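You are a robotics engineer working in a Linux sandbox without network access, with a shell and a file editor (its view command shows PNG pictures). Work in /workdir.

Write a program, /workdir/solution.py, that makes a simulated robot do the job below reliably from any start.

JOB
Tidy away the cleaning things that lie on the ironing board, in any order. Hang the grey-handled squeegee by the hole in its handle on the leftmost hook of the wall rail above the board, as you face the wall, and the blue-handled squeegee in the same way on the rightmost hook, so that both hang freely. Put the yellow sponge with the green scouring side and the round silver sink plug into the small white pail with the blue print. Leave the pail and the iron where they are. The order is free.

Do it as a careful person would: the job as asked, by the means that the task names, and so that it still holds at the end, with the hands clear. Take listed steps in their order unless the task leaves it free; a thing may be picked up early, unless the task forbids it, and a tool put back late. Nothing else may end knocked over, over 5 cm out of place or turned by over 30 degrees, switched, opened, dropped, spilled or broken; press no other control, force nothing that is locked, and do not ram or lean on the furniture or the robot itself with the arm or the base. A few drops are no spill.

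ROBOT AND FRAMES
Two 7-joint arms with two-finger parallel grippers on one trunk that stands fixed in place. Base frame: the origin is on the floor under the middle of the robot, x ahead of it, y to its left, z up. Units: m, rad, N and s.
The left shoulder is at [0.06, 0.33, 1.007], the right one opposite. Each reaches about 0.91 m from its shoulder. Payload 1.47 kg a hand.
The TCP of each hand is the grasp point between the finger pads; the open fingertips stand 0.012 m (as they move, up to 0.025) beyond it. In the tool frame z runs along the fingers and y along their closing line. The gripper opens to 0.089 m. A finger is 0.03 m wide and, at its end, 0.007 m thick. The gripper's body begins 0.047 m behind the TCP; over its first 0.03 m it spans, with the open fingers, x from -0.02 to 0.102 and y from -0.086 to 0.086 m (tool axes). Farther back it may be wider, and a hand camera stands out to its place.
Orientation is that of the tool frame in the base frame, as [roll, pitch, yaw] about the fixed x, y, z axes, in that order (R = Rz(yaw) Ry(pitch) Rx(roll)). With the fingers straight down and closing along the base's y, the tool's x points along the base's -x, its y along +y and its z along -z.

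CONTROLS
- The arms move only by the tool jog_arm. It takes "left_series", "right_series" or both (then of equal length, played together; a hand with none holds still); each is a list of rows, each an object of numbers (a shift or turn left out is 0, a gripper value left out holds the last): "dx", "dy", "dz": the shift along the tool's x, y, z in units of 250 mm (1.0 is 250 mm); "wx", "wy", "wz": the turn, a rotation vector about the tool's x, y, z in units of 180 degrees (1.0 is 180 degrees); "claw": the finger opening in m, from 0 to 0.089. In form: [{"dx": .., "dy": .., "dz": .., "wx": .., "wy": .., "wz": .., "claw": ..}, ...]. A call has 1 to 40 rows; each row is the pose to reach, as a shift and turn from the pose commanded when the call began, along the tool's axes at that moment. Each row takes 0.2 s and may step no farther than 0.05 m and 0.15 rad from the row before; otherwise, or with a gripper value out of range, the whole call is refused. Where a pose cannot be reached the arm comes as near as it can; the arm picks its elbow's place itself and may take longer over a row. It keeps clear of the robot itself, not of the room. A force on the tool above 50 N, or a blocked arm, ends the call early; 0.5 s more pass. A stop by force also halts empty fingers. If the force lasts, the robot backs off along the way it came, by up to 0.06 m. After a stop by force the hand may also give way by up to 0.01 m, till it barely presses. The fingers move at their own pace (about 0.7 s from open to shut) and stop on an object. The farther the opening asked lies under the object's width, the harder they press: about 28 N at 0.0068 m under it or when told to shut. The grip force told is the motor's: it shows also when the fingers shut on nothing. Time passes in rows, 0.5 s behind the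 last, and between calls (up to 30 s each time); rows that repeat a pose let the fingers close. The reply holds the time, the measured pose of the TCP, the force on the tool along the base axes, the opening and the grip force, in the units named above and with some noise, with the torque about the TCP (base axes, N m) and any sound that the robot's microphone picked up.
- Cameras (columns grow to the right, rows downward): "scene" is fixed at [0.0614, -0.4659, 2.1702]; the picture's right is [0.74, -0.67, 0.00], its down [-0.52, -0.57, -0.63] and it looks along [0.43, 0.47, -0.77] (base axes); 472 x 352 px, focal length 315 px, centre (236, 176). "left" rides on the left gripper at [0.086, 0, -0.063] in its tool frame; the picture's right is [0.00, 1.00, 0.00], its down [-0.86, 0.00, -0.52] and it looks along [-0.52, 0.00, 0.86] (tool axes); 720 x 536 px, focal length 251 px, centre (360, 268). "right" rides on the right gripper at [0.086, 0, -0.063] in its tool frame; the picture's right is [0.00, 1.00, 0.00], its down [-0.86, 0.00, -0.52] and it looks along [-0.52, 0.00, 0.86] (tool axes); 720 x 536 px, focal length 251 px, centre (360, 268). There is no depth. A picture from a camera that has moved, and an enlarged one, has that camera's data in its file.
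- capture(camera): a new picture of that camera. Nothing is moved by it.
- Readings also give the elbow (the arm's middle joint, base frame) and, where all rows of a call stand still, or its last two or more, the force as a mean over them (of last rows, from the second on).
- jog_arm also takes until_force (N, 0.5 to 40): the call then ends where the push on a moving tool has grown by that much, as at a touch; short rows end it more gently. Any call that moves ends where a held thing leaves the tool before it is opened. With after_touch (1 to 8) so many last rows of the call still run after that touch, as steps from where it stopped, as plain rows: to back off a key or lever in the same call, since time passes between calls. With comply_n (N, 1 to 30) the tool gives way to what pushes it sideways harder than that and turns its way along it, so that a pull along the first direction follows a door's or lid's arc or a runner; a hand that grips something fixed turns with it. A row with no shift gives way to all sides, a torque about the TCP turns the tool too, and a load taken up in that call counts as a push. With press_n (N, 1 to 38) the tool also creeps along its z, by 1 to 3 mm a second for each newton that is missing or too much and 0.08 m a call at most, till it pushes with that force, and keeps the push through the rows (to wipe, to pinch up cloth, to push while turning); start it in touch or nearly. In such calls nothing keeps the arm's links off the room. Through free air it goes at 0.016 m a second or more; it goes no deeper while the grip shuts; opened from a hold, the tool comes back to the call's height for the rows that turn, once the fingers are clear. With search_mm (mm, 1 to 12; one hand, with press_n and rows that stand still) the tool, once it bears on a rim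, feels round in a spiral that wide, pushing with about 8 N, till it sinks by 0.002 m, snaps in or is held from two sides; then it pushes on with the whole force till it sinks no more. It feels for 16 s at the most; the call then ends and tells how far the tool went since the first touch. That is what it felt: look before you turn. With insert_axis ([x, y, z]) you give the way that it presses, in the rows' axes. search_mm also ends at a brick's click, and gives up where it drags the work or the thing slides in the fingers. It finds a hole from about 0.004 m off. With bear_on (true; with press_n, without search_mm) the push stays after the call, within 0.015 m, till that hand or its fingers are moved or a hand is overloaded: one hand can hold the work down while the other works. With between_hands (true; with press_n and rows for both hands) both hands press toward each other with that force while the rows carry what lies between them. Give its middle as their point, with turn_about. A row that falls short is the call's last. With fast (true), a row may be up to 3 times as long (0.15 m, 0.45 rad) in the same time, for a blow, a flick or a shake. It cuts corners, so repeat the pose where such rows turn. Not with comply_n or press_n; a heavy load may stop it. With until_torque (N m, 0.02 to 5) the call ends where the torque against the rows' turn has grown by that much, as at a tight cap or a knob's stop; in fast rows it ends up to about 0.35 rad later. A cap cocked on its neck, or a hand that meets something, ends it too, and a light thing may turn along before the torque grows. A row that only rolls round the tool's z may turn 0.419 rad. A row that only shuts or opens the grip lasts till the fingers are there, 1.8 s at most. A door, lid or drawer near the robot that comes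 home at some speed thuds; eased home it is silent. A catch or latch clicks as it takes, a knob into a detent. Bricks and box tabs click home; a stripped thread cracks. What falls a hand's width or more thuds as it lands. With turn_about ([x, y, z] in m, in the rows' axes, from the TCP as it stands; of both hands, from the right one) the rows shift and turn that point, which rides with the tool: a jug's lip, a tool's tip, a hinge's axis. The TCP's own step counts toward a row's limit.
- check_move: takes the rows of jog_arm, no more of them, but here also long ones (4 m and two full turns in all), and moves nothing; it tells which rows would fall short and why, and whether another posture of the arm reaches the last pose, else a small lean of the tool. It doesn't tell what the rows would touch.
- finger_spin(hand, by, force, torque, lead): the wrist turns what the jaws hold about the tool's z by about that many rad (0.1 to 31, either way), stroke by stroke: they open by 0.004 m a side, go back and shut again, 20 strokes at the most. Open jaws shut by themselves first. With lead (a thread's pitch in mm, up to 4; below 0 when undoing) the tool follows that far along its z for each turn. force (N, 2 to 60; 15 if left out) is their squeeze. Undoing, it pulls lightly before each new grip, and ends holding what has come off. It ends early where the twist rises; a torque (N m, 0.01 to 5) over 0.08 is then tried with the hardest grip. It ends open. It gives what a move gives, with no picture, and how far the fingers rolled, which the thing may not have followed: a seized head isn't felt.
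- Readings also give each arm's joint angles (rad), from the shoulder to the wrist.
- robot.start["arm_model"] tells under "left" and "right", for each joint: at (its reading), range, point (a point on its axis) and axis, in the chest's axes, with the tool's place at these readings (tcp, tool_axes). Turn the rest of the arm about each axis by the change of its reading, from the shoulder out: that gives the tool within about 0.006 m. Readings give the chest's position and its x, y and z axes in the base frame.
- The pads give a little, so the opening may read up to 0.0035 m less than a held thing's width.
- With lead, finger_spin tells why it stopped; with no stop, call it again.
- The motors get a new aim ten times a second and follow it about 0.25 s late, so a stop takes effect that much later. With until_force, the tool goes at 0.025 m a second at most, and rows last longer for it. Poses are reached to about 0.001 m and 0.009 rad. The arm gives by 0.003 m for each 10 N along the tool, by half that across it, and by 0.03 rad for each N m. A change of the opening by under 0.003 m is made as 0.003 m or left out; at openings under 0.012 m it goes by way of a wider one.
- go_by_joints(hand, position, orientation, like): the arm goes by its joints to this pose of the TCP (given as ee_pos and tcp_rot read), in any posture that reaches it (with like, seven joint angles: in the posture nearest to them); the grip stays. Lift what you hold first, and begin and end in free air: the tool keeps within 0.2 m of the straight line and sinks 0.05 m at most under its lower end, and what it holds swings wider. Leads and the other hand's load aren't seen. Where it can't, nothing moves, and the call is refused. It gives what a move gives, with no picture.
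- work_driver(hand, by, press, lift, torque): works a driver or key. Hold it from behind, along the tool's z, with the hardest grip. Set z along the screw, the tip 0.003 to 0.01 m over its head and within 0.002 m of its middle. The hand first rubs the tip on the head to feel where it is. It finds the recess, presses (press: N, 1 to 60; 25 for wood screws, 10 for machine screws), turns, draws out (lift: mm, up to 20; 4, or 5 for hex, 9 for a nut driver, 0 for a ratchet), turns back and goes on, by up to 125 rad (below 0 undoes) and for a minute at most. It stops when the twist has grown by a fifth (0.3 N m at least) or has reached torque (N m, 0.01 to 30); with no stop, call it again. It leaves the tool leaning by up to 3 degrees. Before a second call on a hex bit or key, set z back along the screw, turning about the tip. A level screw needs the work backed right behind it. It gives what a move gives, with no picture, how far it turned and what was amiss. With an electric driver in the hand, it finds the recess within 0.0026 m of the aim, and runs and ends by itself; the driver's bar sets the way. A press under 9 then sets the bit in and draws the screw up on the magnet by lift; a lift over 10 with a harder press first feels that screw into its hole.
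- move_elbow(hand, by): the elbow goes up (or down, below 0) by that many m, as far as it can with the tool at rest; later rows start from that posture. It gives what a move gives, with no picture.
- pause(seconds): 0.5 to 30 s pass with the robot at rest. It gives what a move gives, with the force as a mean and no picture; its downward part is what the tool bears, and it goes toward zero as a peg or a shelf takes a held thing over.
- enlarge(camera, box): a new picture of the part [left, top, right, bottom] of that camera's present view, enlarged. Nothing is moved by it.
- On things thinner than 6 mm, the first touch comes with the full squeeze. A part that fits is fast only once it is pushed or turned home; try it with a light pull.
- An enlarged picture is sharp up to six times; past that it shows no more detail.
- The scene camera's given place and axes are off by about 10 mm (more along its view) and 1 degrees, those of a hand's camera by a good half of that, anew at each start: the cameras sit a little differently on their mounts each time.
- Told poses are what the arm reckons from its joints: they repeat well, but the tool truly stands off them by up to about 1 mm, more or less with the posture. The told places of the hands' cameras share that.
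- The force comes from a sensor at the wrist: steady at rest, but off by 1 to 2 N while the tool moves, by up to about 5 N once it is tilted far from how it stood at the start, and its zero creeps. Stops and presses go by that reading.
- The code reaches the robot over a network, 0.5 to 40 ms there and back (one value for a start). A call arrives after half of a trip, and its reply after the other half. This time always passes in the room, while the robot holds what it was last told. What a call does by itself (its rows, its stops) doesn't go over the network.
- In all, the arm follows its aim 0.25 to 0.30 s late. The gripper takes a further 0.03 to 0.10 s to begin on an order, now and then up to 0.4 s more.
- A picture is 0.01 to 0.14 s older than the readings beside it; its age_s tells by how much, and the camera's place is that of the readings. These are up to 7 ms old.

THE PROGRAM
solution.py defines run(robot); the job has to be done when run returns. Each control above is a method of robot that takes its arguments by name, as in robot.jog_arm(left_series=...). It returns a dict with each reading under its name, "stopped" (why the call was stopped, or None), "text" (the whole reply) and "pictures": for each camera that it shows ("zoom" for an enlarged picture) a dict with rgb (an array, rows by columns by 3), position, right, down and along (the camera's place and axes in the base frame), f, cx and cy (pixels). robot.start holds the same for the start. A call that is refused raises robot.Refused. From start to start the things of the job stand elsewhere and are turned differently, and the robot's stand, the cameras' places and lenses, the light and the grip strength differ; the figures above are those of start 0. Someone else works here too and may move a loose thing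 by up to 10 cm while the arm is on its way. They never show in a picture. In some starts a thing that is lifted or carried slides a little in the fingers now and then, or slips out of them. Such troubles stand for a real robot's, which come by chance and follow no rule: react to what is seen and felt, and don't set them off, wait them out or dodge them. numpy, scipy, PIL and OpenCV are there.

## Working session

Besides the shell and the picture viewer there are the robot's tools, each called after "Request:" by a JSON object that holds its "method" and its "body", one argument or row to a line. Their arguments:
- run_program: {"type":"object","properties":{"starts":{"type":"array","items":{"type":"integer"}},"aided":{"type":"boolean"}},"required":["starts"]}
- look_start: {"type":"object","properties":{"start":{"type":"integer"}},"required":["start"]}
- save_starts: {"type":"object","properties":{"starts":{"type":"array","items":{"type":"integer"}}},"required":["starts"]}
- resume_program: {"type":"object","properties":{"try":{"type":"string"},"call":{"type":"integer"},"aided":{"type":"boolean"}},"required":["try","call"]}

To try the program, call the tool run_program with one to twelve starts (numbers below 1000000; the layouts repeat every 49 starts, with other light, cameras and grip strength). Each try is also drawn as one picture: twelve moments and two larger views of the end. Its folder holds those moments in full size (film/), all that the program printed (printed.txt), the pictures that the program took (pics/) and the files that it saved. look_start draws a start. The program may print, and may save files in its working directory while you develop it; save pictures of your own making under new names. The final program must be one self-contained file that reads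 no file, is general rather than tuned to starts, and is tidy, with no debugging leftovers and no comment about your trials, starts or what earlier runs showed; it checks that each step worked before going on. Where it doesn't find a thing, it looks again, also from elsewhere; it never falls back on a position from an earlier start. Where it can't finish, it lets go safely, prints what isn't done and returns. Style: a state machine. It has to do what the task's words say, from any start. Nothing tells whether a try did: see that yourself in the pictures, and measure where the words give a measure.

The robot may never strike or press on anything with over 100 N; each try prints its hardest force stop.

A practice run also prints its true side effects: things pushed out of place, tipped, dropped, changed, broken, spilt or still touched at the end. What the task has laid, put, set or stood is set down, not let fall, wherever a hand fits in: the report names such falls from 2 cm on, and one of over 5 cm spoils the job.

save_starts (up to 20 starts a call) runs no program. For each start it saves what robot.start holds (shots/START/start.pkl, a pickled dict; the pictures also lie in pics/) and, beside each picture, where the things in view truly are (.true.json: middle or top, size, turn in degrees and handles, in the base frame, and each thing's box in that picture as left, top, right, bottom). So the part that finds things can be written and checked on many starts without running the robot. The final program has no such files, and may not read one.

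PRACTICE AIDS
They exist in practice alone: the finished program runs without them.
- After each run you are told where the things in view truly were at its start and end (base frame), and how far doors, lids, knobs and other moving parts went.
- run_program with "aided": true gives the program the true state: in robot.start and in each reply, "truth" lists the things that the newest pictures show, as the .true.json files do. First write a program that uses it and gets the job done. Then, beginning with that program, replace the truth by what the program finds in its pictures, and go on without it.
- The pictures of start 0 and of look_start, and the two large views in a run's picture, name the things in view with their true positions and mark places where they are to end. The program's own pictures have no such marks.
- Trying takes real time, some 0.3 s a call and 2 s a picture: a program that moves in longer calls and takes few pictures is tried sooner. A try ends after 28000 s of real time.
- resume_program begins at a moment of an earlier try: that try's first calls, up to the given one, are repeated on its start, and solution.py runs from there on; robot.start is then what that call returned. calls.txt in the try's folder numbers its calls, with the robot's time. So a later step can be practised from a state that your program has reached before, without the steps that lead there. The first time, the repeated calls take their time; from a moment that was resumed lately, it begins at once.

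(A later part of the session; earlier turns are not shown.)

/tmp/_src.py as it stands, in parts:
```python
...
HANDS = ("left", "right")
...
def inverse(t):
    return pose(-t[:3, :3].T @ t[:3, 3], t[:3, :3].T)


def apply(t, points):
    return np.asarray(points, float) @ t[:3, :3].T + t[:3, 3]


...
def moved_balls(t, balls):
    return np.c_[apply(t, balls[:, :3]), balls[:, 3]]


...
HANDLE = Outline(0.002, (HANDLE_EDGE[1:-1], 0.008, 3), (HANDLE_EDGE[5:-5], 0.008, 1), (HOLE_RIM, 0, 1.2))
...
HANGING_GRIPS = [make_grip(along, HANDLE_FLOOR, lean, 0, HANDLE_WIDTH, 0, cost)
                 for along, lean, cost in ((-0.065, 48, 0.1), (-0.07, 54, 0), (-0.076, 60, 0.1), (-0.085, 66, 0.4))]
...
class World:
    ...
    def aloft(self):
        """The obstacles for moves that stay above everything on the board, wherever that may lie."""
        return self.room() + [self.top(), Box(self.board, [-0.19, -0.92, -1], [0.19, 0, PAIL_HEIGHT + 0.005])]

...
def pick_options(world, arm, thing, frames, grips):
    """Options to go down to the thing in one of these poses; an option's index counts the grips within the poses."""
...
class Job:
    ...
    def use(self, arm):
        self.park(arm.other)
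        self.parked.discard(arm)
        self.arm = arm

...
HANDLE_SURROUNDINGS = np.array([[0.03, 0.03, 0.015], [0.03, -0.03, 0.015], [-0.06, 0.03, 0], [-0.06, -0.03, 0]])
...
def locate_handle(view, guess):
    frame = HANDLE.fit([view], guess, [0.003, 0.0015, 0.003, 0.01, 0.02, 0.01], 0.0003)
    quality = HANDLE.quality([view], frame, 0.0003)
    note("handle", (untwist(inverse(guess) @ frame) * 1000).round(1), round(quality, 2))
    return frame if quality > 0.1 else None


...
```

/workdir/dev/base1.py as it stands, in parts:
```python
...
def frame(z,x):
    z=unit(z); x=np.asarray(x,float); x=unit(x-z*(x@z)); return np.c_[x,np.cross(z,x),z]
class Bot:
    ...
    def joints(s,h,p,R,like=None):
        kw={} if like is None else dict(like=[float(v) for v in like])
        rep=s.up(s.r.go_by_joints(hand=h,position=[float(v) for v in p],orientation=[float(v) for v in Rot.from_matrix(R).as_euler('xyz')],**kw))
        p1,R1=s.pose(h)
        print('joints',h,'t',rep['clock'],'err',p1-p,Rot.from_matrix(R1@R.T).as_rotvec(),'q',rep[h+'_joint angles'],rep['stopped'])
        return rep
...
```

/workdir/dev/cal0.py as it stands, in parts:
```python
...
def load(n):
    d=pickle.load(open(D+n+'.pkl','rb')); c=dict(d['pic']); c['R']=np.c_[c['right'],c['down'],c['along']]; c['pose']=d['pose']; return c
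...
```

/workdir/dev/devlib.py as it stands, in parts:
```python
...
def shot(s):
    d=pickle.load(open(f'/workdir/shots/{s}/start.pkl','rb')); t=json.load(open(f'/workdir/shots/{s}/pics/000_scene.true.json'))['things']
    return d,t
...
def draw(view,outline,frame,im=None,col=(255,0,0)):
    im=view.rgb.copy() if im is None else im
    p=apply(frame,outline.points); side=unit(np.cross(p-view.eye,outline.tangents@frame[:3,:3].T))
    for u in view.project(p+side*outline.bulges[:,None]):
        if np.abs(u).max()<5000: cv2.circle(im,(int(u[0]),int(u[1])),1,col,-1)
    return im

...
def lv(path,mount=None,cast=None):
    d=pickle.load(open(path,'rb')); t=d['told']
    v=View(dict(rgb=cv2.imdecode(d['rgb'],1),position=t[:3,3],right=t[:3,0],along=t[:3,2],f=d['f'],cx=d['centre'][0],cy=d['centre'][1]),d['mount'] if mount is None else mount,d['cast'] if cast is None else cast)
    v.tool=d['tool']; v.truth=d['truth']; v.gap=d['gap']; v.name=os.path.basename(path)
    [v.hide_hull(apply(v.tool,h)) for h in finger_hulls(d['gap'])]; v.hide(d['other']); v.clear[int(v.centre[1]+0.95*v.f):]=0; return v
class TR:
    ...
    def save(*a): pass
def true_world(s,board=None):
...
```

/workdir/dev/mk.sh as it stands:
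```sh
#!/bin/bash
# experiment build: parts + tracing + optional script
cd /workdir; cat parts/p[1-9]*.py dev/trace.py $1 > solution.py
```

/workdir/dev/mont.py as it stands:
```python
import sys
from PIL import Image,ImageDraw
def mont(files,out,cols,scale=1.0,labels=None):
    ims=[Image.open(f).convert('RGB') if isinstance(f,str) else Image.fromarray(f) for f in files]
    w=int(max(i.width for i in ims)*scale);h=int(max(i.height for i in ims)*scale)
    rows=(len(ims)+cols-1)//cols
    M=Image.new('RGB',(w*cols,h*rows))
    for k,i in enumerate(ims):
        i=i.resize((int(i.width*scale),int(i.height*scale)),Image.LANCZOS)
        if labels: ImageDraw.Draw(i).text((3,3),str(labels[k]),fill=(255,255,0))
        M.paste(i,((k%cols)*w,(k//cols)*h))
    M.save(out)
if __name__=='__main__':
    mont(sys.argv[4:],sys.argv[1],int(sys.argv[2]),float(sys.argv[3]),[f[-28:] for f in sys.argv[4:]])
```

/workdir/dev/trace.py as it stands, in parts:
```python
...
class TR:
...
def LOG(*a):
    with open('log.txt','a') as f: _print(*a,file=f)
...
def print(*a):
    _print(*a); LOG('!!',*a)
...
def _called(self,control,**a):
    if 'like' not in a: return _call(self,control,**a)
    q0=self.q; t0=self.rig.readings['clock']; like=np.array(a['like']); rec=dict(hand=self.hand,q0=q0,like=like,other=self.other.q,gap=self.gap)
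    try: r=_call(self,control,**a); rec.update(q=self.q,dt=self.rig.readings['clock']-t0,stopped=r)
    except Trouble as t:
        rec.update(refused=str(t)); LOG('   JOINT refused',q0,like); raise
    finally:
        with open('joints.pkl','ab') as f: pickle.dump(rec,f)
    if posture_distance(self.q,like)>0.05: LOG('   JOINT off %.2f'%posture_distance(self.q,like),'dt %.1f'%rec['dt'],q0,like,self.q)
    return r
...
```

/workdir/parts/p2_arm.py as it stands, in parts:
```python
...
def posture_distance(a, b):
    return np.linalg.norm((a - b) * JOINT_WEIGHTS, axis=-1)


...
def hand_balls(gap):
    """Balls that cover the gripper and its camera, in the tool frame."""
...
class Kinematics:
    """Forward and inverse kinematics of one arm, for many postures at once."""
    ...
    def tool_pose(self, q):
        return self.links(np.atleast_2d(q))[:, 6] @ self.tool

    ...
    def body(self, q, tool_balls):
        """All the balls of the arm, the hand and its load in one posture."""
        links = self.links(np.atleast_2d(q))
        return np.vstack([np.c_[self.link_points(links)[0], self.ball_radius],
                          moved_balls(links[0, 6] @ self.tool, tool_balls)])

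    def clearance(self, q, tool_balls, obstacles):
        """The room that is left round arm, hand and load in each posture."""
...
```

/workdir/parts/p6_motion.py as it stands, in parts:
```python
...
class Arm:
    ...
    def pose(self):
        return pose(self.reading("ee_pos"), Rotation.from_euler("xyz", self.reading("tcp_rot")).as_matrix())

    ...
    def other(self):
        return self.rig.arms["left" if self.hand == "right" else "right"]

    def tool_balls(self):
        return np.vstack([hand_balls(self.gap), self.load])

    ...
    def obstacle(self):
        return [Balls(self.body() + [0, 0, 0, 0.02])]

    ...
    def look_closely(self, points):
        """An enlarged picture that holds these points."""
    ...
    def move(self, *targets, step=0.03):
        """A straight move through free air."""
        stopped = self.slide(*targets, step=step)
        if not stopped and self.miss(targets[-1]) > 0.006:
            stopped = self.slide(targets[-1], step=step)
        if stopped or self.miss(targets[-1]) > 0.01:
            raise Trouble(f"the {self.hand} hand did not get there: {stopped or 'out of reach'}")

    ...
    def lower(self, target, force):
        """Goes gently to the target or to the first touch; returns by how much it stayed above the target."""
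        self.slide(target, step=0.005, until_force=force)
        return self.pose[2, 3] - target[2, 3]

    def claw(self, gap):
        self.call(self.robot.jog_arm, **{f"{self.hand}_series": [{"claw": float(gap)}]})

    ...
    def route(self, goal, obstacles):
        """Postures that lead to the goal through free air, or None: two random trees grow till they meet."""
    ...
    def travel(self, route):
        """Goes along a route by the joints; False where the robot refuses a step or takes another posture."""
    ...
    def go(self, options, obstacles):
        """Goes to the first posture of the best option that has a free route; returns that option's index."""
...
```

```bash
cd /workdir && sed -i "s/if posture_distance(self.q,like)>0.05: LOG/if posture_distance(self.q,like)>0.35 and not r: LOG/" dev/trace.py && cat > dev/joints.py <<'E'
from devlib import *
np.set_printoptions(precision=2)
def recs(pat):
    for f in sorted(glob.glob(f'runs/{pat}*/joints.pkl')):
        with open(f,'rb') as h:
            while True:
                try: r=pickle.load(h); r['run']=f.split('/')[1]; yield r
                except EOFError: break
if __name__=='__main__':
  R=list(recs(sys.argv[1])); print(len(R)); d,t=shot(6); K={h:Kinematics(d,h) for h in HANDS}
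  off=np.array([posture_distance(r['q'],r['like']) for r in R if 'q' in r and not r['stopped']]); print(np.percentile(off,[50,90,99]))
  for r in R:
    if 'refused' in r or(not r['stopped'] and posture_distance(r['q'],r['like'])>0.3):
        k=K[r['hand']]; print(r['run'],r['hand'][0],r['q0'],r['like'],r.get('q'),'clear %.3f'%k.clearance(r['like'][None],hand_balls(r['gap']),[])[0],k.tool_pose(r['like'])[0,:3,3])
  L=np.array([r['like'] for r in R if 'q' in r and posture_distance(r['q'],r['like'])<0.3]); print(L.min(0),L.max(0)); print(K['left'].limits.T)
E
python dev/joints.py 026; ls runs/026_start18 | grep "thread\|sight" | tr '\n' ' '; grep -v "found\|view\|JOINT" runs/026_start30/log.txt | sed -n '/> sight_hook/,$p' | grep "Style\|handle\|!!\|hook \[" | cut -c1-110 | head -44
```

```text
640
[0.04 0.12 0.23]
026_start30 r [ 2.19 -0.92 -0.85  1.93 -0.45  1.75 -2.3 ] [ 2.09 -0.92 -0.79  1.82 -0.38  1.51 -1.97] [ 1.78 -0.7  -0.75  1.83 -0.1   1.44 -2.21] clear 0.172 [ 0.33 -0.05  1.23]
026_start30 l [ 0.62  0.05 -0.02  1.52  0.07  2.03 -0.93] [ 0.4   0.05  0.14  1.54  0.19  1.99 -1.35] [ 0.57  0.05 -0.04  1.54  0.19  2.   -1.36] clear 0.128 [0.36 0.1  1.12]
026_start30 l [ 0.57  0.05 -0.04  1.54  0.19  2.   -1.36] [ 0.79  0.06 -0.31  1.55  0.29  1.98 -1.65] [ 0.54  0.05 -0.05  1.55  0.28  1.97 -1.64] clear 0.129 [0.36 0.09 1.12]
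026_start6 r [ 0.05 -1.34  0.5   2.66  0.21  1.28  1.46] [ 0.23 -1.63  0.33  2.86  0.31  1.18  1.28] [ 0.83 -1.49  0.09  2.86 -0.32  1.18  1.84] clear 0.049 [ 0.26 -0.2   1.08]
026_start6 r [-0.06 -1.28  0.37  2.57  1.77  0.33 -1.92] [-0.06 -1.14  0.62  2.48  1.33 -0.08 -1.56] [ 0.6  -0.78  0.41  2.35  1.5  -0.67 -2.05] clear 0.063 [ 0.35 -0.14  1.38]
026_start6 r [ 0.59 -0.38 -0.23  1.77 -1.71 -0.61  0.85] [ 0.45 -0.48 -0.12  1.81 -1.3  -0.24  0.74] None clear 0.145 [ 0.43 -0.09  1.54]
026_start6 r [ 0.59 -0.38 -0.23  1.77 -1.71 -0.61  0.85] [ 0.39 -0.49 -0.09  1.82 -1.23 -0.25  0.69] None clear 0.144 [ 0.43 -0.1   1.55]
[-1.07 -1.69 -2.2   0.93 -2.35 -1.14 -2.75] [2.53 0.93 1.24 2.85 2.52 2.57 2.46]
[[-3.05 -2.02 -3.05 -0.05 -3.05 -1.66 -3.05]
 [ 3.05  2.06  3.05  3.16  3.05  3.11  3.05]]
v033_sight_hook_right.pkl v034_sight_hook_right.pkl v035_sight_hook_right.pkl v036_sight_hook_right.pkl v037_thread_right.pkl v038_thread_right.pkl v039_thread_right.pkl v040_sight_hook_right.pkl v041_sight_hook_right.pkl v042_sight_hook_right.pkl v043_sight_hook_right.pkl v044_thread_right.pkl v045_thread_right.pkl v046_thread_right.pkl v047_thread_right.pkl v048_sight_hook_right.pkl v049_sight_hook_right.pkl   # handle [-4.3  0.1  1.   2.1 12.4 -3.6] 0.45
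  # Style(entry=20, spin=0, last=66, cost=0.88) [ 0.731 -0.199 -0.67   1.581 -0.487  0.145  0.353]
  # hook [ 0.7907 -0.4006  1.5544] [ 2.  -0.6  0.5] 0.3
  # handle [-0.4  0.   0.7  1.2 -3.8  3.6] 0.36
  # handle [-0.2  0.5 -0.2  1.9 -0.6  3.1] 0.36
  # handle [  3.1   0.1   6.9  -2.  -43.8   6.5] 0.24
!! thread: the hole does not go on to the hook
  # handle [ -3.3   0.2   3.9   2.7 -78.4   1.3] 0.36
!! sight_hook: the right arm finds no free way
  # handle [  0.4  -0.   -0.3   1.1 -32.9   4.6] 0.37
!! sight_hook: the right arm finds no free way
  # handle [ 0.  -0.  -0.   0.1 -4.2 -0. ] 0.38
!! sight_hook: the right arm finds no free way
  # handle [-4.4  0.   1.5  2.9  6.9 -5. ] 0.46
  # Style(entry=20, spin=0, last=66, cost=0.88) [ 0.719 -0.195 -0.656  1.578 -0.445  0.15   0.319]
  # hook [ 0.7909 -0.4007  1.5543] [ 2.3 -0.6  0.4] 0.3
  # handle [ 0.5 -0.4 -0.2  0.4  2.2 -0.5] 0.34
  # handle [-0.3  0.1  0.5  0.8 -0.5  0.1] 0.36
  # handle [  1.8   1.2   6.6  -3.5 -27.6  10.3] 0.22
!! thread: the hole does not go on to the hook
  # handle [ -2.3  -0.3   2.7   7.4 -59.7   4.8] 0.32
!! sight_hook: the right arm finds no free way
  # handle [ -0.3   0.1   0.7   1.4 -42.3  -0.1] 0.37
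!! sight_hook: the right arm finds no free way
  # handle [  0.4  -0.   -0.4   2.4 -13.    2.2] 0.37
!! sight_hook: the right arm finds no free way
  # handle [ -0.9  -1.8   1.1   1.    3.1 -15.8] 0.47
  # Style(entry=20, spin=0, last=66, cost=0.88) [ 0.728 -0.209 -0.656  1.587 -0.435  0.154  0.293]
  # hook [ 0.7906 -0.4003  1.5541] [ 1.9 -0.3  0.2] 0.29
  # handle [ 0.3  0.1 -0.4  2.9  8.8  1.4] 0.34
  # handle [-0.3 -0.   0.1 -0.4 -3.1 -0.6] 0.35
  # handle [  0.2   0.5   7.7   5.1 -49.5   9.4] 0.3
!! thread: the hole does not go on to the hook
  # handle [ -1.3  -0.    1.8   0.4 -43.8   1.6] 0.36
!! sight_hook: the right arm finds no free way
  # handle [ 1.  -0.  -1.   2.2 -8.  -1.4] 0.37
!! sight_hook: the right arm finds no free way
  # handle [ 0.8 -0.  -0.9  0.6 -7.  -2.6] 0.3
!! sight_hook: the right arm finds no free way
  # handle [ -4.6  -1.6   2.    1.2  14.3 -10.8] 0.45
  # Style(entry=20, spin=0, last=66, cost=0.88) [ 0.791 -0.206 -0.719  1.585 -0.494  0.136  0.349]
  # hook [ 0.7914 -0.4006  1.5544] [ 2.8 -0.6  0.5] 0.3
  # handle [ 0.6  0.2 -0.7  2.3 -1.4  2. ] 0.36
  # handle [-0.6  0.   0.5 -0.3 -6.9 -2.1] 0.36
```

```bash
cd /workdir && cat > dev/vh.py <<'E'
from devlib import *
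# vh.py run cols scale n... : zooms with the handle fitted anew (red)
r=glob.glob(f'runs/{sys.argv[1]}*')[0]; ims=[];L=[]
for n in sys.argv[4:]:
    f=glob.glob(f'{r}/v{int(n):03d}*')[0]; v=lv(f); im=v.rgb.copy(); d=pickle.load(open(f,'rb'))
    fr=locate_handle(v,v.tool@d['held'])
    if fr is not None: draw(v,HANDLE,fr,im)
    ims.append(im); L.append(v.name)
mont(ims,'view/a.png',int(sys.argv[2]),float(sys.argv[3]),L)
E
python dev/vh.py 026_start18 3 0.9 33 38 39 45 46 47
```

```text
  # handle [-1.7  0.2  2.5  4.   8.1 -2.1] 0.39
  # handle [-0.   0.3  0.1  0.4  2.3  3.3] 0.43
  # handle [  4.8   0.4   9.2  -3.4 -36.7  10.4] 0.31
  # handle [ -0.3  -0.1  -0.3   0.9 -18.7  -0.8] 0.43
  # handle [  0.3   0.6   0.7   2.7 -13.9   1.5] 0.42
  # handle [  0.2  -0.5   1.    3.3 -14.7  -1.9] 0.4
```

View /workdir/view/a.png

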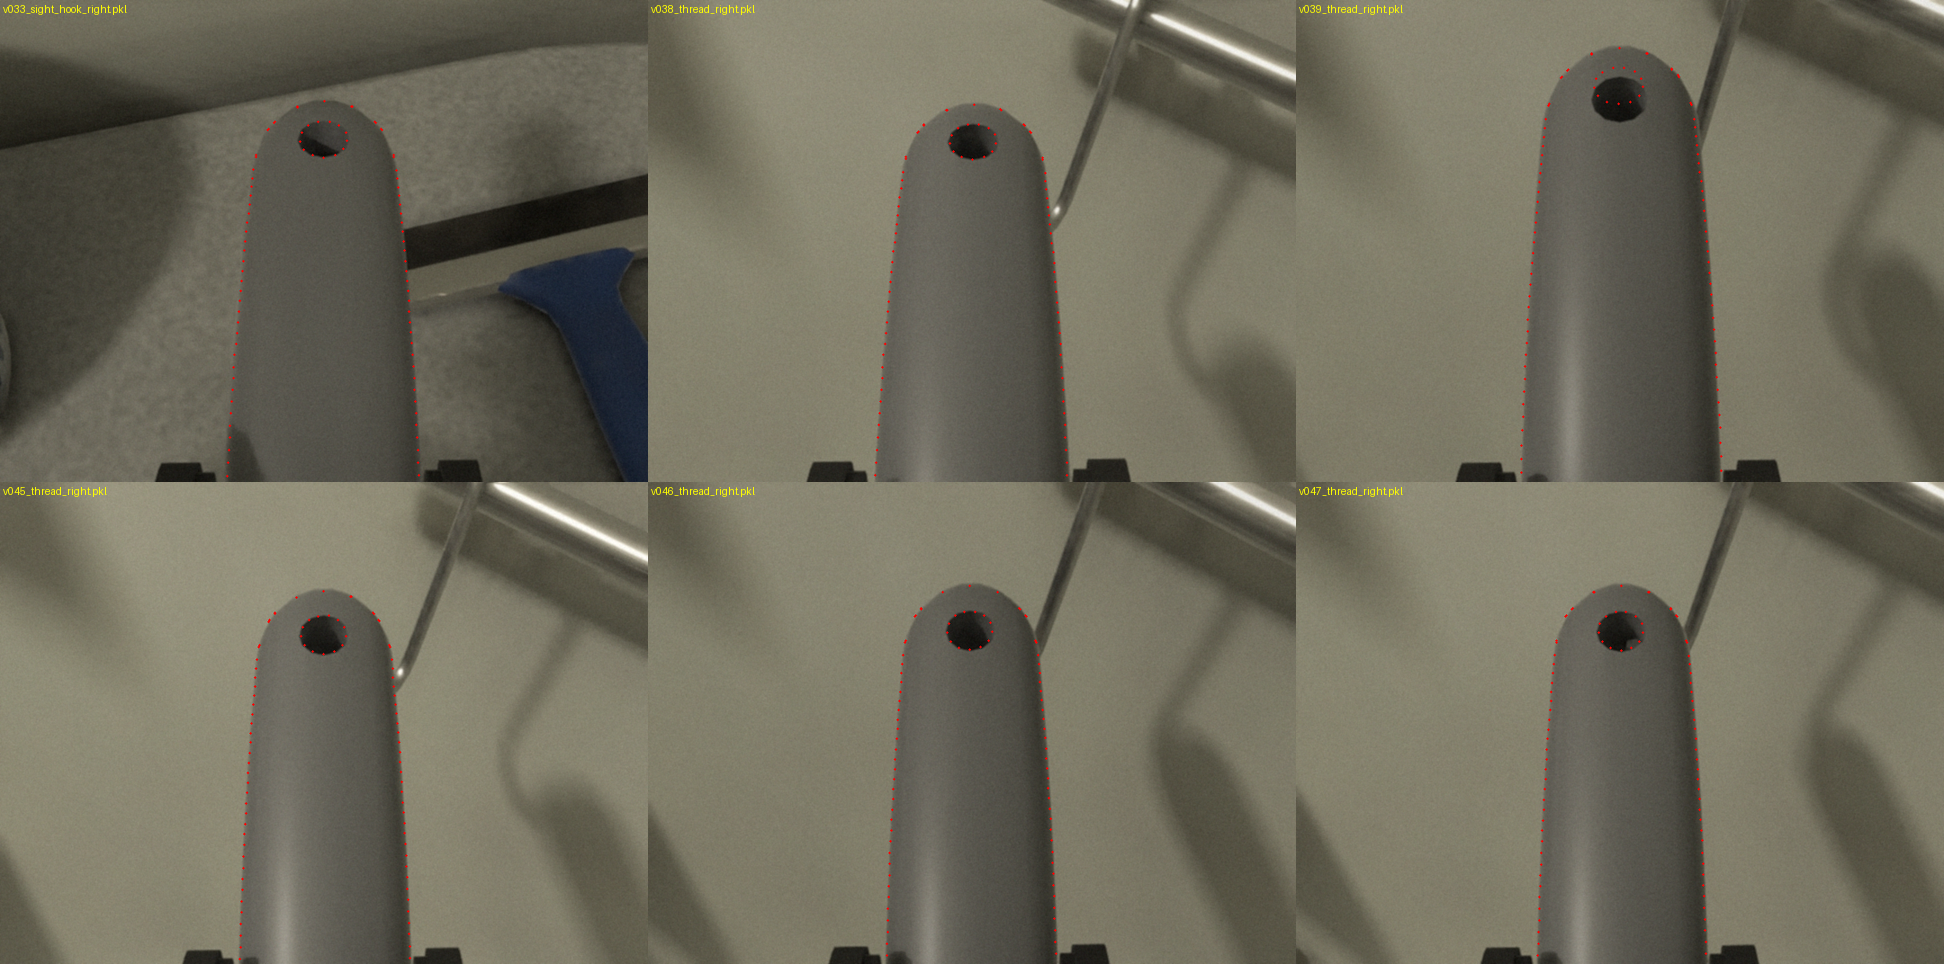

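```bash
cd /workdir && cat > dev/e6.py <<'E'

# experiment: zooms of lying squeegees from the grasp viewpoint and elsewhere; then a random walk by joints
class Exp(Job):
    def choose(self):
        w=self.world; TR.save('world',dict(board=w.board,rail=w.rail,frames=[t.frame for t in w.things]))
        for th in w.things[2:]:
            for arm in self.rig.arms.values():
                for g in (HANGING_GRIPS[0],HANGING_GRIPS[2]):
                    try:
                        opts=pick_options(w,arm,th,[th.frame],[g])
                        if not opts: continue
                        self.use(arm); arm.claw(g.opening); arm.go(opts,w.aloft()); T=th.frame@g.pose; TR.tag='zoom'+th.name[:4]
                        for h in (0.10,0.05,0.0):
                            if arm.lower(pose(h*Z)@T,6)>0.004: break
                            arm.look_closely(apply(th.frame,HANDLE_SURROUNDINGS))
                        arm.move(pose(0.15*Z)@T)
                    except Trouble as t: LOG(t)
        rnd=self.rig.random; t0=TR.calls
        for arm in self.rig.arms.values():
            try: self.use(arm)
            except Trouble as t: LOG(t)
            t0=TR.calls
            while TR.calls-t0<330:
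                q=rnd.uniform([-1.5,-1.6,-2,0.8,-2.4,-1.2,-2.7],[2.5,1,1.5,2.85,2.4,2.5,2.7],(200,7))
                T=arm.kin.tool_pose(q); ok=(arm.kin.clearance(q,arm.tool_balls(),w.aloft()+arm.other.obstacle())>0.05)&(apply(inverse(w.rail),T[:,:3,3])[:,0]<-0.15)&(T[:,0,3]>0.15)
                if not ok.any(): continue
                q=q[ok]; q=q[np.argsort(posture_distance(q,arm.q))[min(len(q)-1,rnd.integers(4))]]
                try:
                    r=arm.route(q,w.aloft()+arm.other.obstacle())
                    if r is None: TR.calls+=3
                    else: arm.travel(r)
                except Trouble as t: LOG(t)
        return None
def print(*a): LOG('!!',*a)
def run(robot): Exp(robot).run()
E
python - <<'E'
import sys; sys.path.insert(0,'dev'); from ed import Ed
Ed('p6').rep("if posture_distance(self.q, q) > 0.15:","if posture_distance(self.q, q) > 0.4:")
E
bash dev/mk.sh dev/e6.py
```

```text
(no output)
```

Request:
{"method": "run_program", "body": {
  "starts": [30,6,19],
  "aided": true
}}

```text
start 30: the program ran to its end; ended at 1199 s after 799 calls; force stops 2, the hardest at 91 N; side effects: none; picture: runs/027_start30/film.png
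truly, at the start (base frame, m): plug middle [0.256, -0.13, 0.893], turned -90.0 degrees; yogurt pail middle [0.492, -0.048, 0.937], turned -175.0 degrees; squeegee middle [0.47, 0.237, 0.892], turned -111.0 degrees; left laundry hook rail hook top [0.79, 0.1, 1.555], turned -90.0 degrees; squeegee middle [0.354, -0.281, 0.892], turned -180.0 degrees; right laundry hook rail hook top [0.79, -0.4, 1.555], turned -90.0 degrees; sponge middle [0.271, -0.025, 0.895], turned 82.0 degrees; iron heat dial middle [0.391, 0.479, 0.939], turned to 0.0 degrees (shut 0.0, open 270.0); iron middle [0.376, 0.479, 0.936], turned 0.0 degrees; wool wash bottle middle [0.606, 0.557, 1.465], turned -117.0 degrees
truly, at the end (base frame, m): plug middle [0.256, -0.13, 0.893], turned -90.0 degrees; yogurt pail middle [0.492, -0.048, 0.937], turned -175.0 degrees; squeegee middle [0.47, 0.237, 0.892], turned -111.0 degrees; left laundry hook rail hook top [0.79, 0.1, 1.555], turned -90.0 degrees; squeegee middle [0.354, -0.281, 0.892], turned -180.0 degrees; right laundry hook rail hook top [0.79, -0.4, 1.555], turned -90.0 degrees; sponge middle [0.271, -0.025, 0.895], turned 82.0 degrees; iron heat dial middle [0.391, 0.479, 0.939], turned to 0.0 degrees (shut 0.0, open 270.0); iron middle [0.376, 0.479, 0.936], turned 0.0 degrees
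truly, parts that move: iron heat dial turns from 0 (shut) to 270 (open) degrees: 0 at the start, 0 to 0 on the way, 0 at the end; pail handle turns from 0 (shut) to 200 (open) degrees: -0 at the start, -0 to -0 on the way, -0 at the end

start 6: the program ran to its end; ended at 1217 s after 797 calls; force stops 3, the hardest at 198 N; side effects: none; picture: runs/027_start6/film.png
truly, at the start (base frame, m): plug middle [0.24, 0.034, 0.893], turned -90.0 degrees; yogurt pail middle [0.442, 0.163, 0.937], turned 6.0 degrees; squeegee middle [0.351, 0.415, 0.892], turned 179.0 degrees; left laundry hook rail hook top [0.59, 0.2, 1.555], turned -90.0 degrees; squeegee middle [0.348, -0.128, 0.892], turned 174.0 degrees; right laundry hook rail hook top [0.59, -0.3, 1.555], turned -90.0 degrees; sponge middle [0.22, 0.148, 0.895], turned 35.0 degrees; pail handle middle [0.447, 0.116, 0.949], turned to -0.0 degrees (shut 0.0, open 200.0); wool wash bottle middle [0.406, 0.657, 1.465], turned -117.0 degrees; wool wash bottle middle [0.502, 0.656, 1.465], turned -98.0 degrees; iron heat dial middle [0.375, 0.643, 0.939], turned to 0.0 degrees (shut 0.0, open 270.0)
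truly, at the end (base frame, m): plug middle [0.24, 0.034, 0.893], turned -90.0 degrees; yogurt pail middle [0.442, 0.163, 0.937], turned 6.0 degrees; squeegee middle [0.351, 0.415, 0.892], turned 179.0 degrees; left laundry hook rail hook top [0.59, 0.2, 1.555], turned -90.0 degrees; squeegee middle [0.348, -0.128, 0.892], turned 174.0 degrees; right laundry hook rail hook top [0.59, -0.3, 1.555], turned -90.0 degrees; sponge middle [0.22, 0.148, 0.895], turned 35.0 degrees; wool wash bottle middle [0.406, 0.657, 1.465], turned -117.0 degrees; cedar balls box middle [0.397, 0.768, 1.43], turned -93.0 degrees; iron heat dial middle [0.375, 0.643, 0.939], turned to 0.0 degrees (shut 0.0, open 270.0); wool wash bottle middle [0.502, 0.656, 1.465], turned -98.0 degrees; cedar balls box middle [0.477, 0.769, 1.43], turned -89.0 degrees; iron middle [0.36, 0.643, 0.936], turned 0.0 degrees; pail handle middle [0.447, 0.116, 0.949], turned to -0.0 degrees (shut 0.0, open 200.0)
truly, parts that move: pail handle turns from 0 (shut) to 200 (open) degrees: -0 at the start, -0 to -0 on the way, -0 at the end; iron heat dial turns from 0 (shut) to 270 (open) degrees: 0 at the start, 0 to 0 on the way, 0 at the end

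start 19: the program ran to its end; ended at 1227 s after 793 calls; force stops 4, the hardest at 72 N; side effects: none; picture: runs/027_start19/film.png
truly, at the start (base frame, m): plug middle [0.457, -0.076, 0.893], turned 168.0 degrees; yogurt pail middle [0.68, -0.03, 0.937], turned -90.0 degrees; squeegee middle [0.546, 0.261, 0.892], turned -154.0 degrees; left laundry hook rail hook top [0.84, 0.25, 1.555], turned -90.0 degrees; squeegee middle [0.581, -0.262, 0.892], turned 6.0 degrees; right laundry hook rail hook top [0.84, -0.25, 1.555], turned -90.0 degrees; sponge middle [0.49, 0.05, 0.895], turned 0.0 degrees; iron heat dial middle [0.625, 0.499, 0.939], turned to 0.0 degrees (shut 0.0, open 270.0)
truly, at the end (base frame, m): plug middle [0.457, -0.076, 0.893], turned 168.0 degrees; yogurt pail middle [0.68, -0.03, 0.937], turned -90.0 degrees; squeegee middle [0.546, 0.261, 0.892], turned -154.0 degrees; left laundry hook rail hook top [0.84, 0.25, 1.555], turned -90.0 degrees; squeegee middle [0.581, -0.262, 0.892], turned 6.0 degrees; right laundry hook rail hook top [0.84, -0.25, 1.555], turned -90.0 degrees; sponge middle [0.49, 0.05, 0.895], turned 0.0 degrees
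truly, parts that move: iron heat dial turns from 0 (shut) to 270 (open) degrees: 0 at the start, 0 to 0 on the way, 0 at the end; pail handle turns from 0 (shut) to 200 (open) degrees: -0 at the start, -0 to -0 on the way, -0 at the end
```

```bash
cd /workdir && cat > dev/joints2.py <<'E'
from joints import *
R=list(recs('027')); d,t=shot(6); K={h:Kinematics(d,h) for h in HANDS}; print(len(R))
for r in R:
    r['off']=posture_distance(r['q'],r['like']) if 'q' in r else 9
    r['kind']='ref' if 'refused' in r else 'stop' if r['stopped'] else 'jump' if r['off']>0.45 else 'ok'
print(collections.Counter(r['kind'] for r in R))
L=np.array([r['like'] for r in R]); bad=np.array([r['kind']!='ok' for r in R])
for j in range(7):
    e=np.linspace(L[:,j].min(),L[:,j].max()+1e-6,11); b=np.digitize(L[:,j],e)-1
    print('q%d'%(j+1),' '.join('%.1f:%d/%d'%(e[k],bad[b==k].sum(),(b==k).sum()) for k in range(10)))
for r in R:
    if r['kind']=='stop': print(r['run'][4:],r['hand'][0],r['q0'],r['like'],r['q'],'off %.2f'%r['off'],'dt %.1f'%r['dt'],K[r['hand']].tool_pose(r['q'])[0,:3,3],r['stopped'][20:62])
E
python dev/joints2.py
```

```text
2275
Counter({'ok': 2220, 'jump': 39, 'stop': 14, 'ref': 2})
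q1 -1.3:1/10 -0.9:6/109 -0.5:9/248 -0.1:9/399 0.3:13/397 0.6:7/438 1.0:6/333 1.4:1/215 1.8:2/107 2.2:1/19
q2 -1.6:1/15 -1.3:12/105 -1.1:11/308 -0.8:4/475 -0.6:8/544 -0.3:4/430 -0.1:14/235 0.2:1/118 0.4:0/40 0.7:0/5
q3 -2.6:0/9 -2.2:0/23 -1.8:1/90 -1.4:6/173 -1.0:22/420 -0.6:10/679 -0.2:8/504 0.2:3/237 0.6:4/105 1.0:1/35
q4 0.7:0/77 0.9:5/208 1.1:5/228 1.3:4/325 1.6:13/392 1.8:8/333 2.0:8/319 2.2:5/212 2.4:6/136 2.6:1/45
q5 -2.5:1/85 -2.0:4/160 -1.5:7/249 -1.0:4/315 -0.5:9/394 -0.0:9/354 0.5:4/266 1.0:5/216 1.5:10/155 2.0:2/81
q6 -1.4:1/51 -1.0:6/199 -0.6:5/246 -0.2:9/286 0.2:4/313 0.6:9/305 1.0:8/266 1.4:5/268 1.8:6/241 2.2:2/100
q7 -2.7:1/128 -2.2:3/223 -1.6:9/260 -1.1:10/286 -0.5:9/295 -0.0:6/271 0.5:5/290 1.1:6/242 1.6:2/189 2.2:4/91
start19 r [-1.12 -0.74  0.23  2.26  1.81  0.45 -0.17] [-1.29 -0.63  0.02  2.26  1.78  1.23 -0.41] [-1.17 -0.79  0.22  2.31  1.88  0.56 -0.25] off 0.59 dt 1.2 [ 0.39 -0.62  1.36] : the force on the tool passed its limit a
start19 r [-0.33 -0.41 -0.15  2.54  0.9  -0.39  0.29] [-0.17 -0.35 -0.45  2.5   0.33 -0.75  0.89] [-0.19 -0.38 -0.35  2.67  0.47 -0.67  0.8 ] off 0.24 dt 1.5 [ 0.43 -0.67  1.16] : the arm was blocked (hand on something o
start19 r [-0.19 -0.38 -0.35  2.67  0.47 -0.67  0.8 ] [-0.16 -0.36 -0.44  2.27  0.35 -0.75  1.43] [-0.18 -0.4  -0.32  2.57  0.51 -0.67  0.98] off 0.39 dt 1.2 [ 0.43 -0.67  1.22] : the force on the tool passed its limit a
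start19 r [-0.18 -0.4  -0.32  2.57  0.51 -0.67  0.98] [-0.13 -0.47 -0.31  2.23  0.11 -0.49  1.13] [-0.13 -0.41 -0.35  2.48  0.42 -0.65  1.02] off 0.37 dt 1.0 [ 0.45 -0.66  1.27] : the force on the tool passed its limit a
start19 r [-0.14  0.24 -0.29  0.99 -0.09  0.79 -0.99] [-0.36  0.13 -0.43  1.    0.09  0.18 -0.62] [-0.27  0.15 -0.39  1.    0.03  0.33 -0.7 ] off 0.18 dt 1.4 [ 0.56 -0.67  1.6 ] : the force on the tool passed its limit a
start30 r [-0.4  -0.17 -0.52  1.64  0.7   0.37 -1.32] [-0.53 -0.08 -0.32  1.87  0.62 -0.18 -0.78] [-0.47 -0.17 -0.41  1.74  0.54  0.12 -1.04] off 0.32 dt 1.2 [ 0.41 -0.83  1.41] : the force on the tool passed its limit a
start30 r [-0.11 -0.53 -0.71  1.68  2.34 -0.64  1.26] [ 0.18 -0.59 -0.84  1.73  2.21 -0.15  0.75] [-0.03 -0.56 -0.73  1.73  2.23 -0.44  1.13] off 0.39 dt 1.1 [ 0.23 -0.82  1.34] : the held thing left the tool; the comman
start30 r [-0.08  0.13 -1.23  1.57  1.67  1.72  0.37] [-0.03  0.27 -1.49  1.8   1.78  1.84 -0.81] [ 0.09  0.06 -1.36  1.69  1.6   1.65 -0.02] off 0.51 dt 2.2 [ 0.45 -0.69  1.32] : the arm was blocked; the commanded pose 
start30 r [-0.55 -0.12 -0.34  1.7   0.03 -0.1  -0.09] [-0.72  0.08 -0.26  1.68 -0.31 -0.17  0.47] [-0.76 -0.05 -0.17  1.7  -0.12 -0.13  0.17] off 0.27 dt 1.1 [ 0.44 -0.83  1.44] : the force on the tool passed its limit a
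start6 r [ 0.37 -0.41 -0.76  1.68  1.69  0.16 -0.41] [ 0.63 -0.44 -0.95  1.71  1.65 -0.25 -0.25] [ 0.45 -0.38 -0.77  1.66  1.7  -0.08 -0.37] off 0.36 dt 1.2 [ 0.51 -0.68  1.44] : the force on the tool passed its limit a
start6 r [ 0.45 -0.38 -0.77  1.66  1.7  -0.08 -0.37] [ 0.3  -0.33 -0.79  1.73  1.81  0.32 -0.04] [ 0.34 -0.34 -0.75  1.7   1.78  0.13 -0.16] off 0.16 dt 1.2 [ 0.53 -0.67  1.43] : the force on the tool passed its limit a
start6 r [ 0.57 -0.19 -0.87  1.38 -1.43  1.23 -2.03] [ 0.4  -0.21 -0.92  1.68 -1.21  0.98 -1.9 ] [ 0.44 -0.2  -0.84  1.57 -1.31  1.09 -1.94] off 0.18 dt 1.1 [ 0.46 -0.75  1.38] : the force on the tool passed its limit a
start6 r [ 0.44 -0.2  -0.84  1.57 -1.31  1.09 -1.94] [ 0.3  -0.34 -0.88  1.86 -1.36  0.54 -1.39] [ 0.44 -0.23 -0.84  1.59 -1.32  1.03 -1.87] off 0.53 dt 1.1 [ 0.47 -0.74  1.38] : the held thing left the tool; the comman
start6 r [ 0.44 -0.23 -0.84  1.59 -1.32  1.03 -1.87] [ 0.37 -0.5  -0.76  1.76 -1.6   0.79 -1.46] [ 0.37 -0.38 -0.75  1.71 -1.48  0.88 -1.62] off 0.21 dt 1.2 [ 0.46 -0.74  1.4 ] : the held thing left the tool; the comman
```

```bash
cd /workdir && cat > dev/joints3.py <<'E'
from joints import *
R=list(recs('027')); d,t=shot(6); K={h:Kinematics(d,h) for h in HANDS}
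W={s:true_world(s) for s in(6,19,30)}
ok=[]
for r in R:
    if 'q' not in r: continue
    w=W[int(r['run'].split('start')[1])]; b=moved_balls(inverse(w.rail),K[r['hand']].body(r['q'],hand_balls(r['gap']))); k=np.argmin(b[:,1]-b[:,3])
    if r['stopped']: print('stop',r['run'][4:],'%.3f'%(b[k,1]-b[k,3]+0.5),b[k,:3],k,len(b))
    elif r['hand']=='right': ok.append((b[k,1]-b[k,3]+0.5,b[k,0],b[k,2],k))
ok=np.array(ok); print(ok[np.argsort(ok[:,0])[:8]])
for r in R:
    if 'q' in r and not r['stopped'] and posture_distance(r['q'],r['like'])>0.45:
        k=K[r['hand']]; qs=np.linspace(r['q0'],r['q'],12); T=k.tool_pose(qs)[:,:3,3]; Tl=k.tool_pose(np.linspace(r['q0'],r['like'],12))[:,:3,3]
        print(r['hand'][0],r['like'],r['q']-r['like'],'off %.1f'%posture_distance(r['q'],r['like']),'cl %.2f'%k.clearance(r['like'][None],hand_balls(r['gap']),[])[0],'dev %.2f'%np.linalg.norm(T-Tl,axis=1).max(),'dt %.1f'%r['dt'])
E
python dev/joints3.py
```

```text
stop start19 -0.446 [-0.57 -0.92 -0.19] 42 43
stop start19 -0.458 [-0.53 -0.93 -0.36] 42 43
stop start19 -0.460 [-0.53 -0.93 -0.33] 42 43
stop start19 -0.455 [-0.51 -0.93 -0.28] 42 43
stop start19 -0.462 [-0.28 -0.95  0.06] 24 43
stop start30 -0.464 [-0.39 -0.96 -0.14] 24 43
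stop start30 -0.456 [-0.57 -0.95 -0.23] 32 43
stop start30 -0.443 [-0.59 -0.89 -0.23] 21 43
stop start30 -0.468 [-0.36 -0.96 -0.13] 24 43
stop start6 -0.464 [-0.19 -0.94 -0.13] 42 43
stop start6 -0.462 [-0.16 -0.94 -0.17] 42 43
stop start6 -0.478 [-0.16 -0.97 -0.17] 32 43
stop start6 -0.473 [-0.15 -0.97 -0.18] 32 43
stop start6 -0.469 [-0.16 -0.96 -0.16] 32 43
[[-0.47 -0.37 -0.01 25.  ]
 [-0.47 -0.18 -0.11 42.  ]
 [-0.47 -0.43 -0.42 25.  ]
 [-0.46 -0.51 -0.34 42.  ]
 [-0.46 -0.39 -0.14 24.  ]
 [-0.46 -0.37 -0.08 24.  ]
 [-0.46 -0.21 -0.16 42.  ]
 [-0.46 -0.65 -0.04 21.  ]]
l [ 1.3  -1.07 -1.    1.41 -0.05  1.79 -0.35] [-0.29  0.54 -0.38 -0.03  0.56  0.13 -0.46] off 1.1 cl 0.14 dev 0.03 dt 1.5
l [ 0.73 -0.99 -0.81  1.79 -1.95  0.81 -0.69] [-0.43  0.36 -0.05 -0.04  0.3  -0.44  0.13] off 0.9 cl 0.19 dev 0.01 dt 1.2
l [ 0.56 -0.96 -1.12  1.44  1.46  1.03 -0.57] [-0.17  0.37 -0.3   0.01  0.43  0.36  0.03] off 0.8 cl 0.18 dev 0.02 dt 1.6
l [-0.47 -1.26  0.15  2.5  -1.82 -0.65 -1.15] [ 0.33  0.07  0.01 -0.09 -0.49  0.25  0.43] off 0.6 cl 0.10 dev 0.01 dt 1.5
l [-0.29 -0.47  0.83  2.43 -0.52 -1.13 -0.51] [ 2.24 -0.37 -1.61 -0.16 -2.49  1.53  1.62] off 4.2 cl 0.09 dev 0.10 dt 3.4
l [ 1.64 -1.16 -0.9   2.05 -0.07  0.82  2.63] [-0.46  0.45  0.06 -0.04  0.76  0.17 -0.52] off 1.1 cl 0.17 dev 0.03 dt 1.9
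l [ 0.96 -0.88 -0.98  2.17 -2.08  0.48  0.05] [-0.24  0.25  0.07 -0.06 -0.06 -0.24  0.27] off 0.5 cl 0.17 dev 0.01 dt 2.2
l [ 1.12 -1.28 -0.6   1.75 -0.65  0.88 -2.7 ] [-0.27  0.18 -0.09  0.03  0.46 -0.11 -0.28] off 0.6 cl 0.17 dev 0.01 dt 2.0
l [ 0.93 -1.21 -1.07  1.14 -0.    1.71 -0.89] [-0.09  0.21 -0.26 -0.    0.31  0.03 -0.19] off 0.5 cl 0.16 dev 0.01 dt 1.8
l [ 0.47 -1.04 -0.99  2.29  1.75  0.24  2.01] [-0.23  0.26  0.04  0.03  0.06  0.29  0.11] off 0.5 cl 0.12 dev 0.01 dt 1.4
l [ 0.92 -1.13 -0.59  1.47 -0.86  1.91 -1.6 ] [-0.49  0.33 -0.2   0.06  0.49 -0.29 -0.33] off 1.0 cl 0.14 dev 0.02 dt 1.5
r [-0.33 -0.03  0.46  1.71 -0.12 -0.76  2.28] [ 0.39  0.   -0.38  0.   -0.    0.   -0.01] off 0.7 cl 0.15 dev 0.00 dt 1.3
r [ 1.19 -0.01 -1.05  1.62 -0.88  0.11  1.11] [-0.33  0.    0.33  0.    0.   -0.01  0.  ] off 0.6 cl 0.21 dev 0.00 dt 2.2
r [ 1.81  0.08 -0.99  1.29  1.42  1.53  2.12] [-0.25 -0.02  0.29  0.   -0.04 -0.03  0.  ] off 0.5 cl 0.09 dev 0.01 dt 1.0
r [ 1.4  -1.36 -0.68  2.02  0.79 -0.18  1.49] [-1.23  0.87  0.06 -0.06  1.27  1.12 -0.28] off 2.4 cl 0.15 dev 0.09 dt 2.9
r [ 0.92  0.03 -1.34  0.97  1.08  2.48  1.34] [-0.24 -0.02  0.28  0.01 -0.03 -0.03  0.01] off 0.5 cl 0.05 dev 0.00 dt 1.3
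l [ 0.4  -0.92 -0.92  2.07  1.01  1.29  0.98] [-0.22  0.22  0.02 -0.03  0.19  0.22 -0.09] off 0.5 cl 0.14 dev 0.01 dt 1.5
l [ 0.49 -0.79 -0.92  1.59 -1.39 -0.55 -0.87] [-0.31  0.29 -0.08 -0.05  0.19 -0.3   0.2 ] off 0.7 cl 0.17 dev 0.02 dt 2.1
l [ 0.48 -1.03 -0.54  1.26 -0.5   1.09  0.28] [-0.4   0.23 -0.2   0.02  0.67 -0.06 -0.34] off 0.8 cl 0.19 dev 0.02 dt 1.4
l [-0.75 -0.33 -0.8   1.68  1.89  1.42 -0.57] [ 1.89 -0.2  -1.87 -1.   -3.18 -2.81  3.45] off 4.8 cl 0.18 dev 0.44 dt 5.1
l [ 0.93 -1.14 -1.13  1.79 -1.17  0.15  0.96] [ 0.15  0.77 -0.9  -0.41 -0.53 -0.88  1.29] off 1.8 cl 0.17 dev 0.05 dt 2.7
r [ 1.    0.01 -0.2   1.13 -0.3  -0.75 -1.56] [ 0.34 -0.   -0.35 -0.   -0.01 -0.    0.02] off 0.6 cl 0.10 dev 0.00 dt 1.4
r [-0.25 -0.    0.51  1.2  -1.82  1.73 -1.12] [ 0.3 -0.  -0.3  0.   0.  -0.   0. ] off 0.5 cl 0.15 dev 0.00 dt 1.9
r [ 1.15 -1.06 -0.81  2.03  0.26  1.44  1.1 ] [-0.35  0.28  0.05 -0.03  0.3   0.14 -0.28] off 0.7 cl 0.16 dev 0.01 dt 1.3
r [ 0.28 -0.01 -0.18  1.09  0.45  1.8  -1.86] [-0.27 -0.01  0.26  0.01  0.01 -0.01 -0.01] off 0.5 cl 0.15 dev 0.00 dt 1.3
r [ 0.19 -0.91 -0.88  2.01  1.78  1.3  -0.11] [-0.28  0.23  0.04  0.02  0.19  0.27  0.07] off 0.6 cl 0.15 dev 0.01 dt 1.2
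r [ 2.18 -0.03 -0.91  1.79  1.56 -0.48 -0.24] [-0.3   0.    0.29  0.01 -0.01  0.02  0.01] off 0.5 cl 0.09 dev 0.00 dt 1.2
l [ 1.04 -1.08 -0.11  2.5   0.11  0.63 -0.02] [-0.32  0.02  0.17 -0.03  0.43  0.09 -0.32] off 0.6 cl 0.11 dev 0.01 dt 1.4
l [ 0.18 -1.11 -0.74  1.71 -0.42  1.36  2.68] [-0.37  0.3  -0.06  0.01  0.46 -0.07 -0.33] off 0.8 cl 0.18 dev 0.02 dt 2.1
l [ 0.24 -1.18 -0.58  1.42  0.58  1.3   2.23] [-0.57  0.49 -0.42 -0.07  0.82  0.53 -0.28] off 1.3 cl 0.18 dev 0.05 dt 1.6
l [ 2.24 -0.03 -1.36  0.95  0.55  0.95 -1.11] [-0.4   0.03  0.36 -0.01  0.06  0.02 -0.02] off 0.7 cl 0.10 dev 0.00 dt 1.2
l [ 0.33 -0.66 -0.07  1.87  0.04 -0.52 -1.56] [ 0.35 -0.01 -0.02 -0.04  0.37 -0.04 -0.6 ] off 0.6 cl 0.17 dev 0.02 dt 1.8
l [-0.68 -1.17 -0.19  2.29 -0.43  0.79  0.6 ] [ 0.45 -0.08 -0.06 -0.05 -0.46  0.25  0.32] off 0.8 cl 0.08 dev 0.01 dt 1.7
r [ 0.03  0.01 -0.06  1.98  2.03  2.23  0.3 ] [ 0.38 -0.   -0.38  0.    0.    0.01 -0.  ] off 0.7 cl 0.09 dev 0.00 dt 1.8
r [ 0.1   0.01  0.35  1.03  1.04 -0.11 -0.89] [ 0.35 -0.   -0.36 -0.01  0.04  0.01 -0.03] off 0.6 cl 0.15 dev 0.00 dt 2.2
r [-0.25 -0.94  0.78  2.14 -1.43  0.04  0.48] [ 0.5   0.31 -0.15  0.   -0.28  0.42 -0.  ] off 0.9 cl 0.05 dev 0.01 dt 2.4
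r [-0.07 -1.16  0.74  2.61 -1.44  1.06 -2.14] [ 0.31  0.22 -0.11 -0.   -0.15  0.32  0.02] off 0.6 cl 0.08 dev 0.01 dt 1.3
r [ 0.51 -0.96 -0.99  2.13 -1.15 -0.66 -1.04] [-0.54  0.53  0.08 -0.1   0.12 -0.51  0.43] off 1.1 cl 0.16 dev 0.02 dt 1.9
r [-0.08 -1.3   0.7   2.7  -0.45  0.98 -1.35] [ 0.22  0.16 -0.11 -0.02 -0.24  0.14  0.2 ] off 0.5 cl 0.06 dev 0.01 dt 1.4
```

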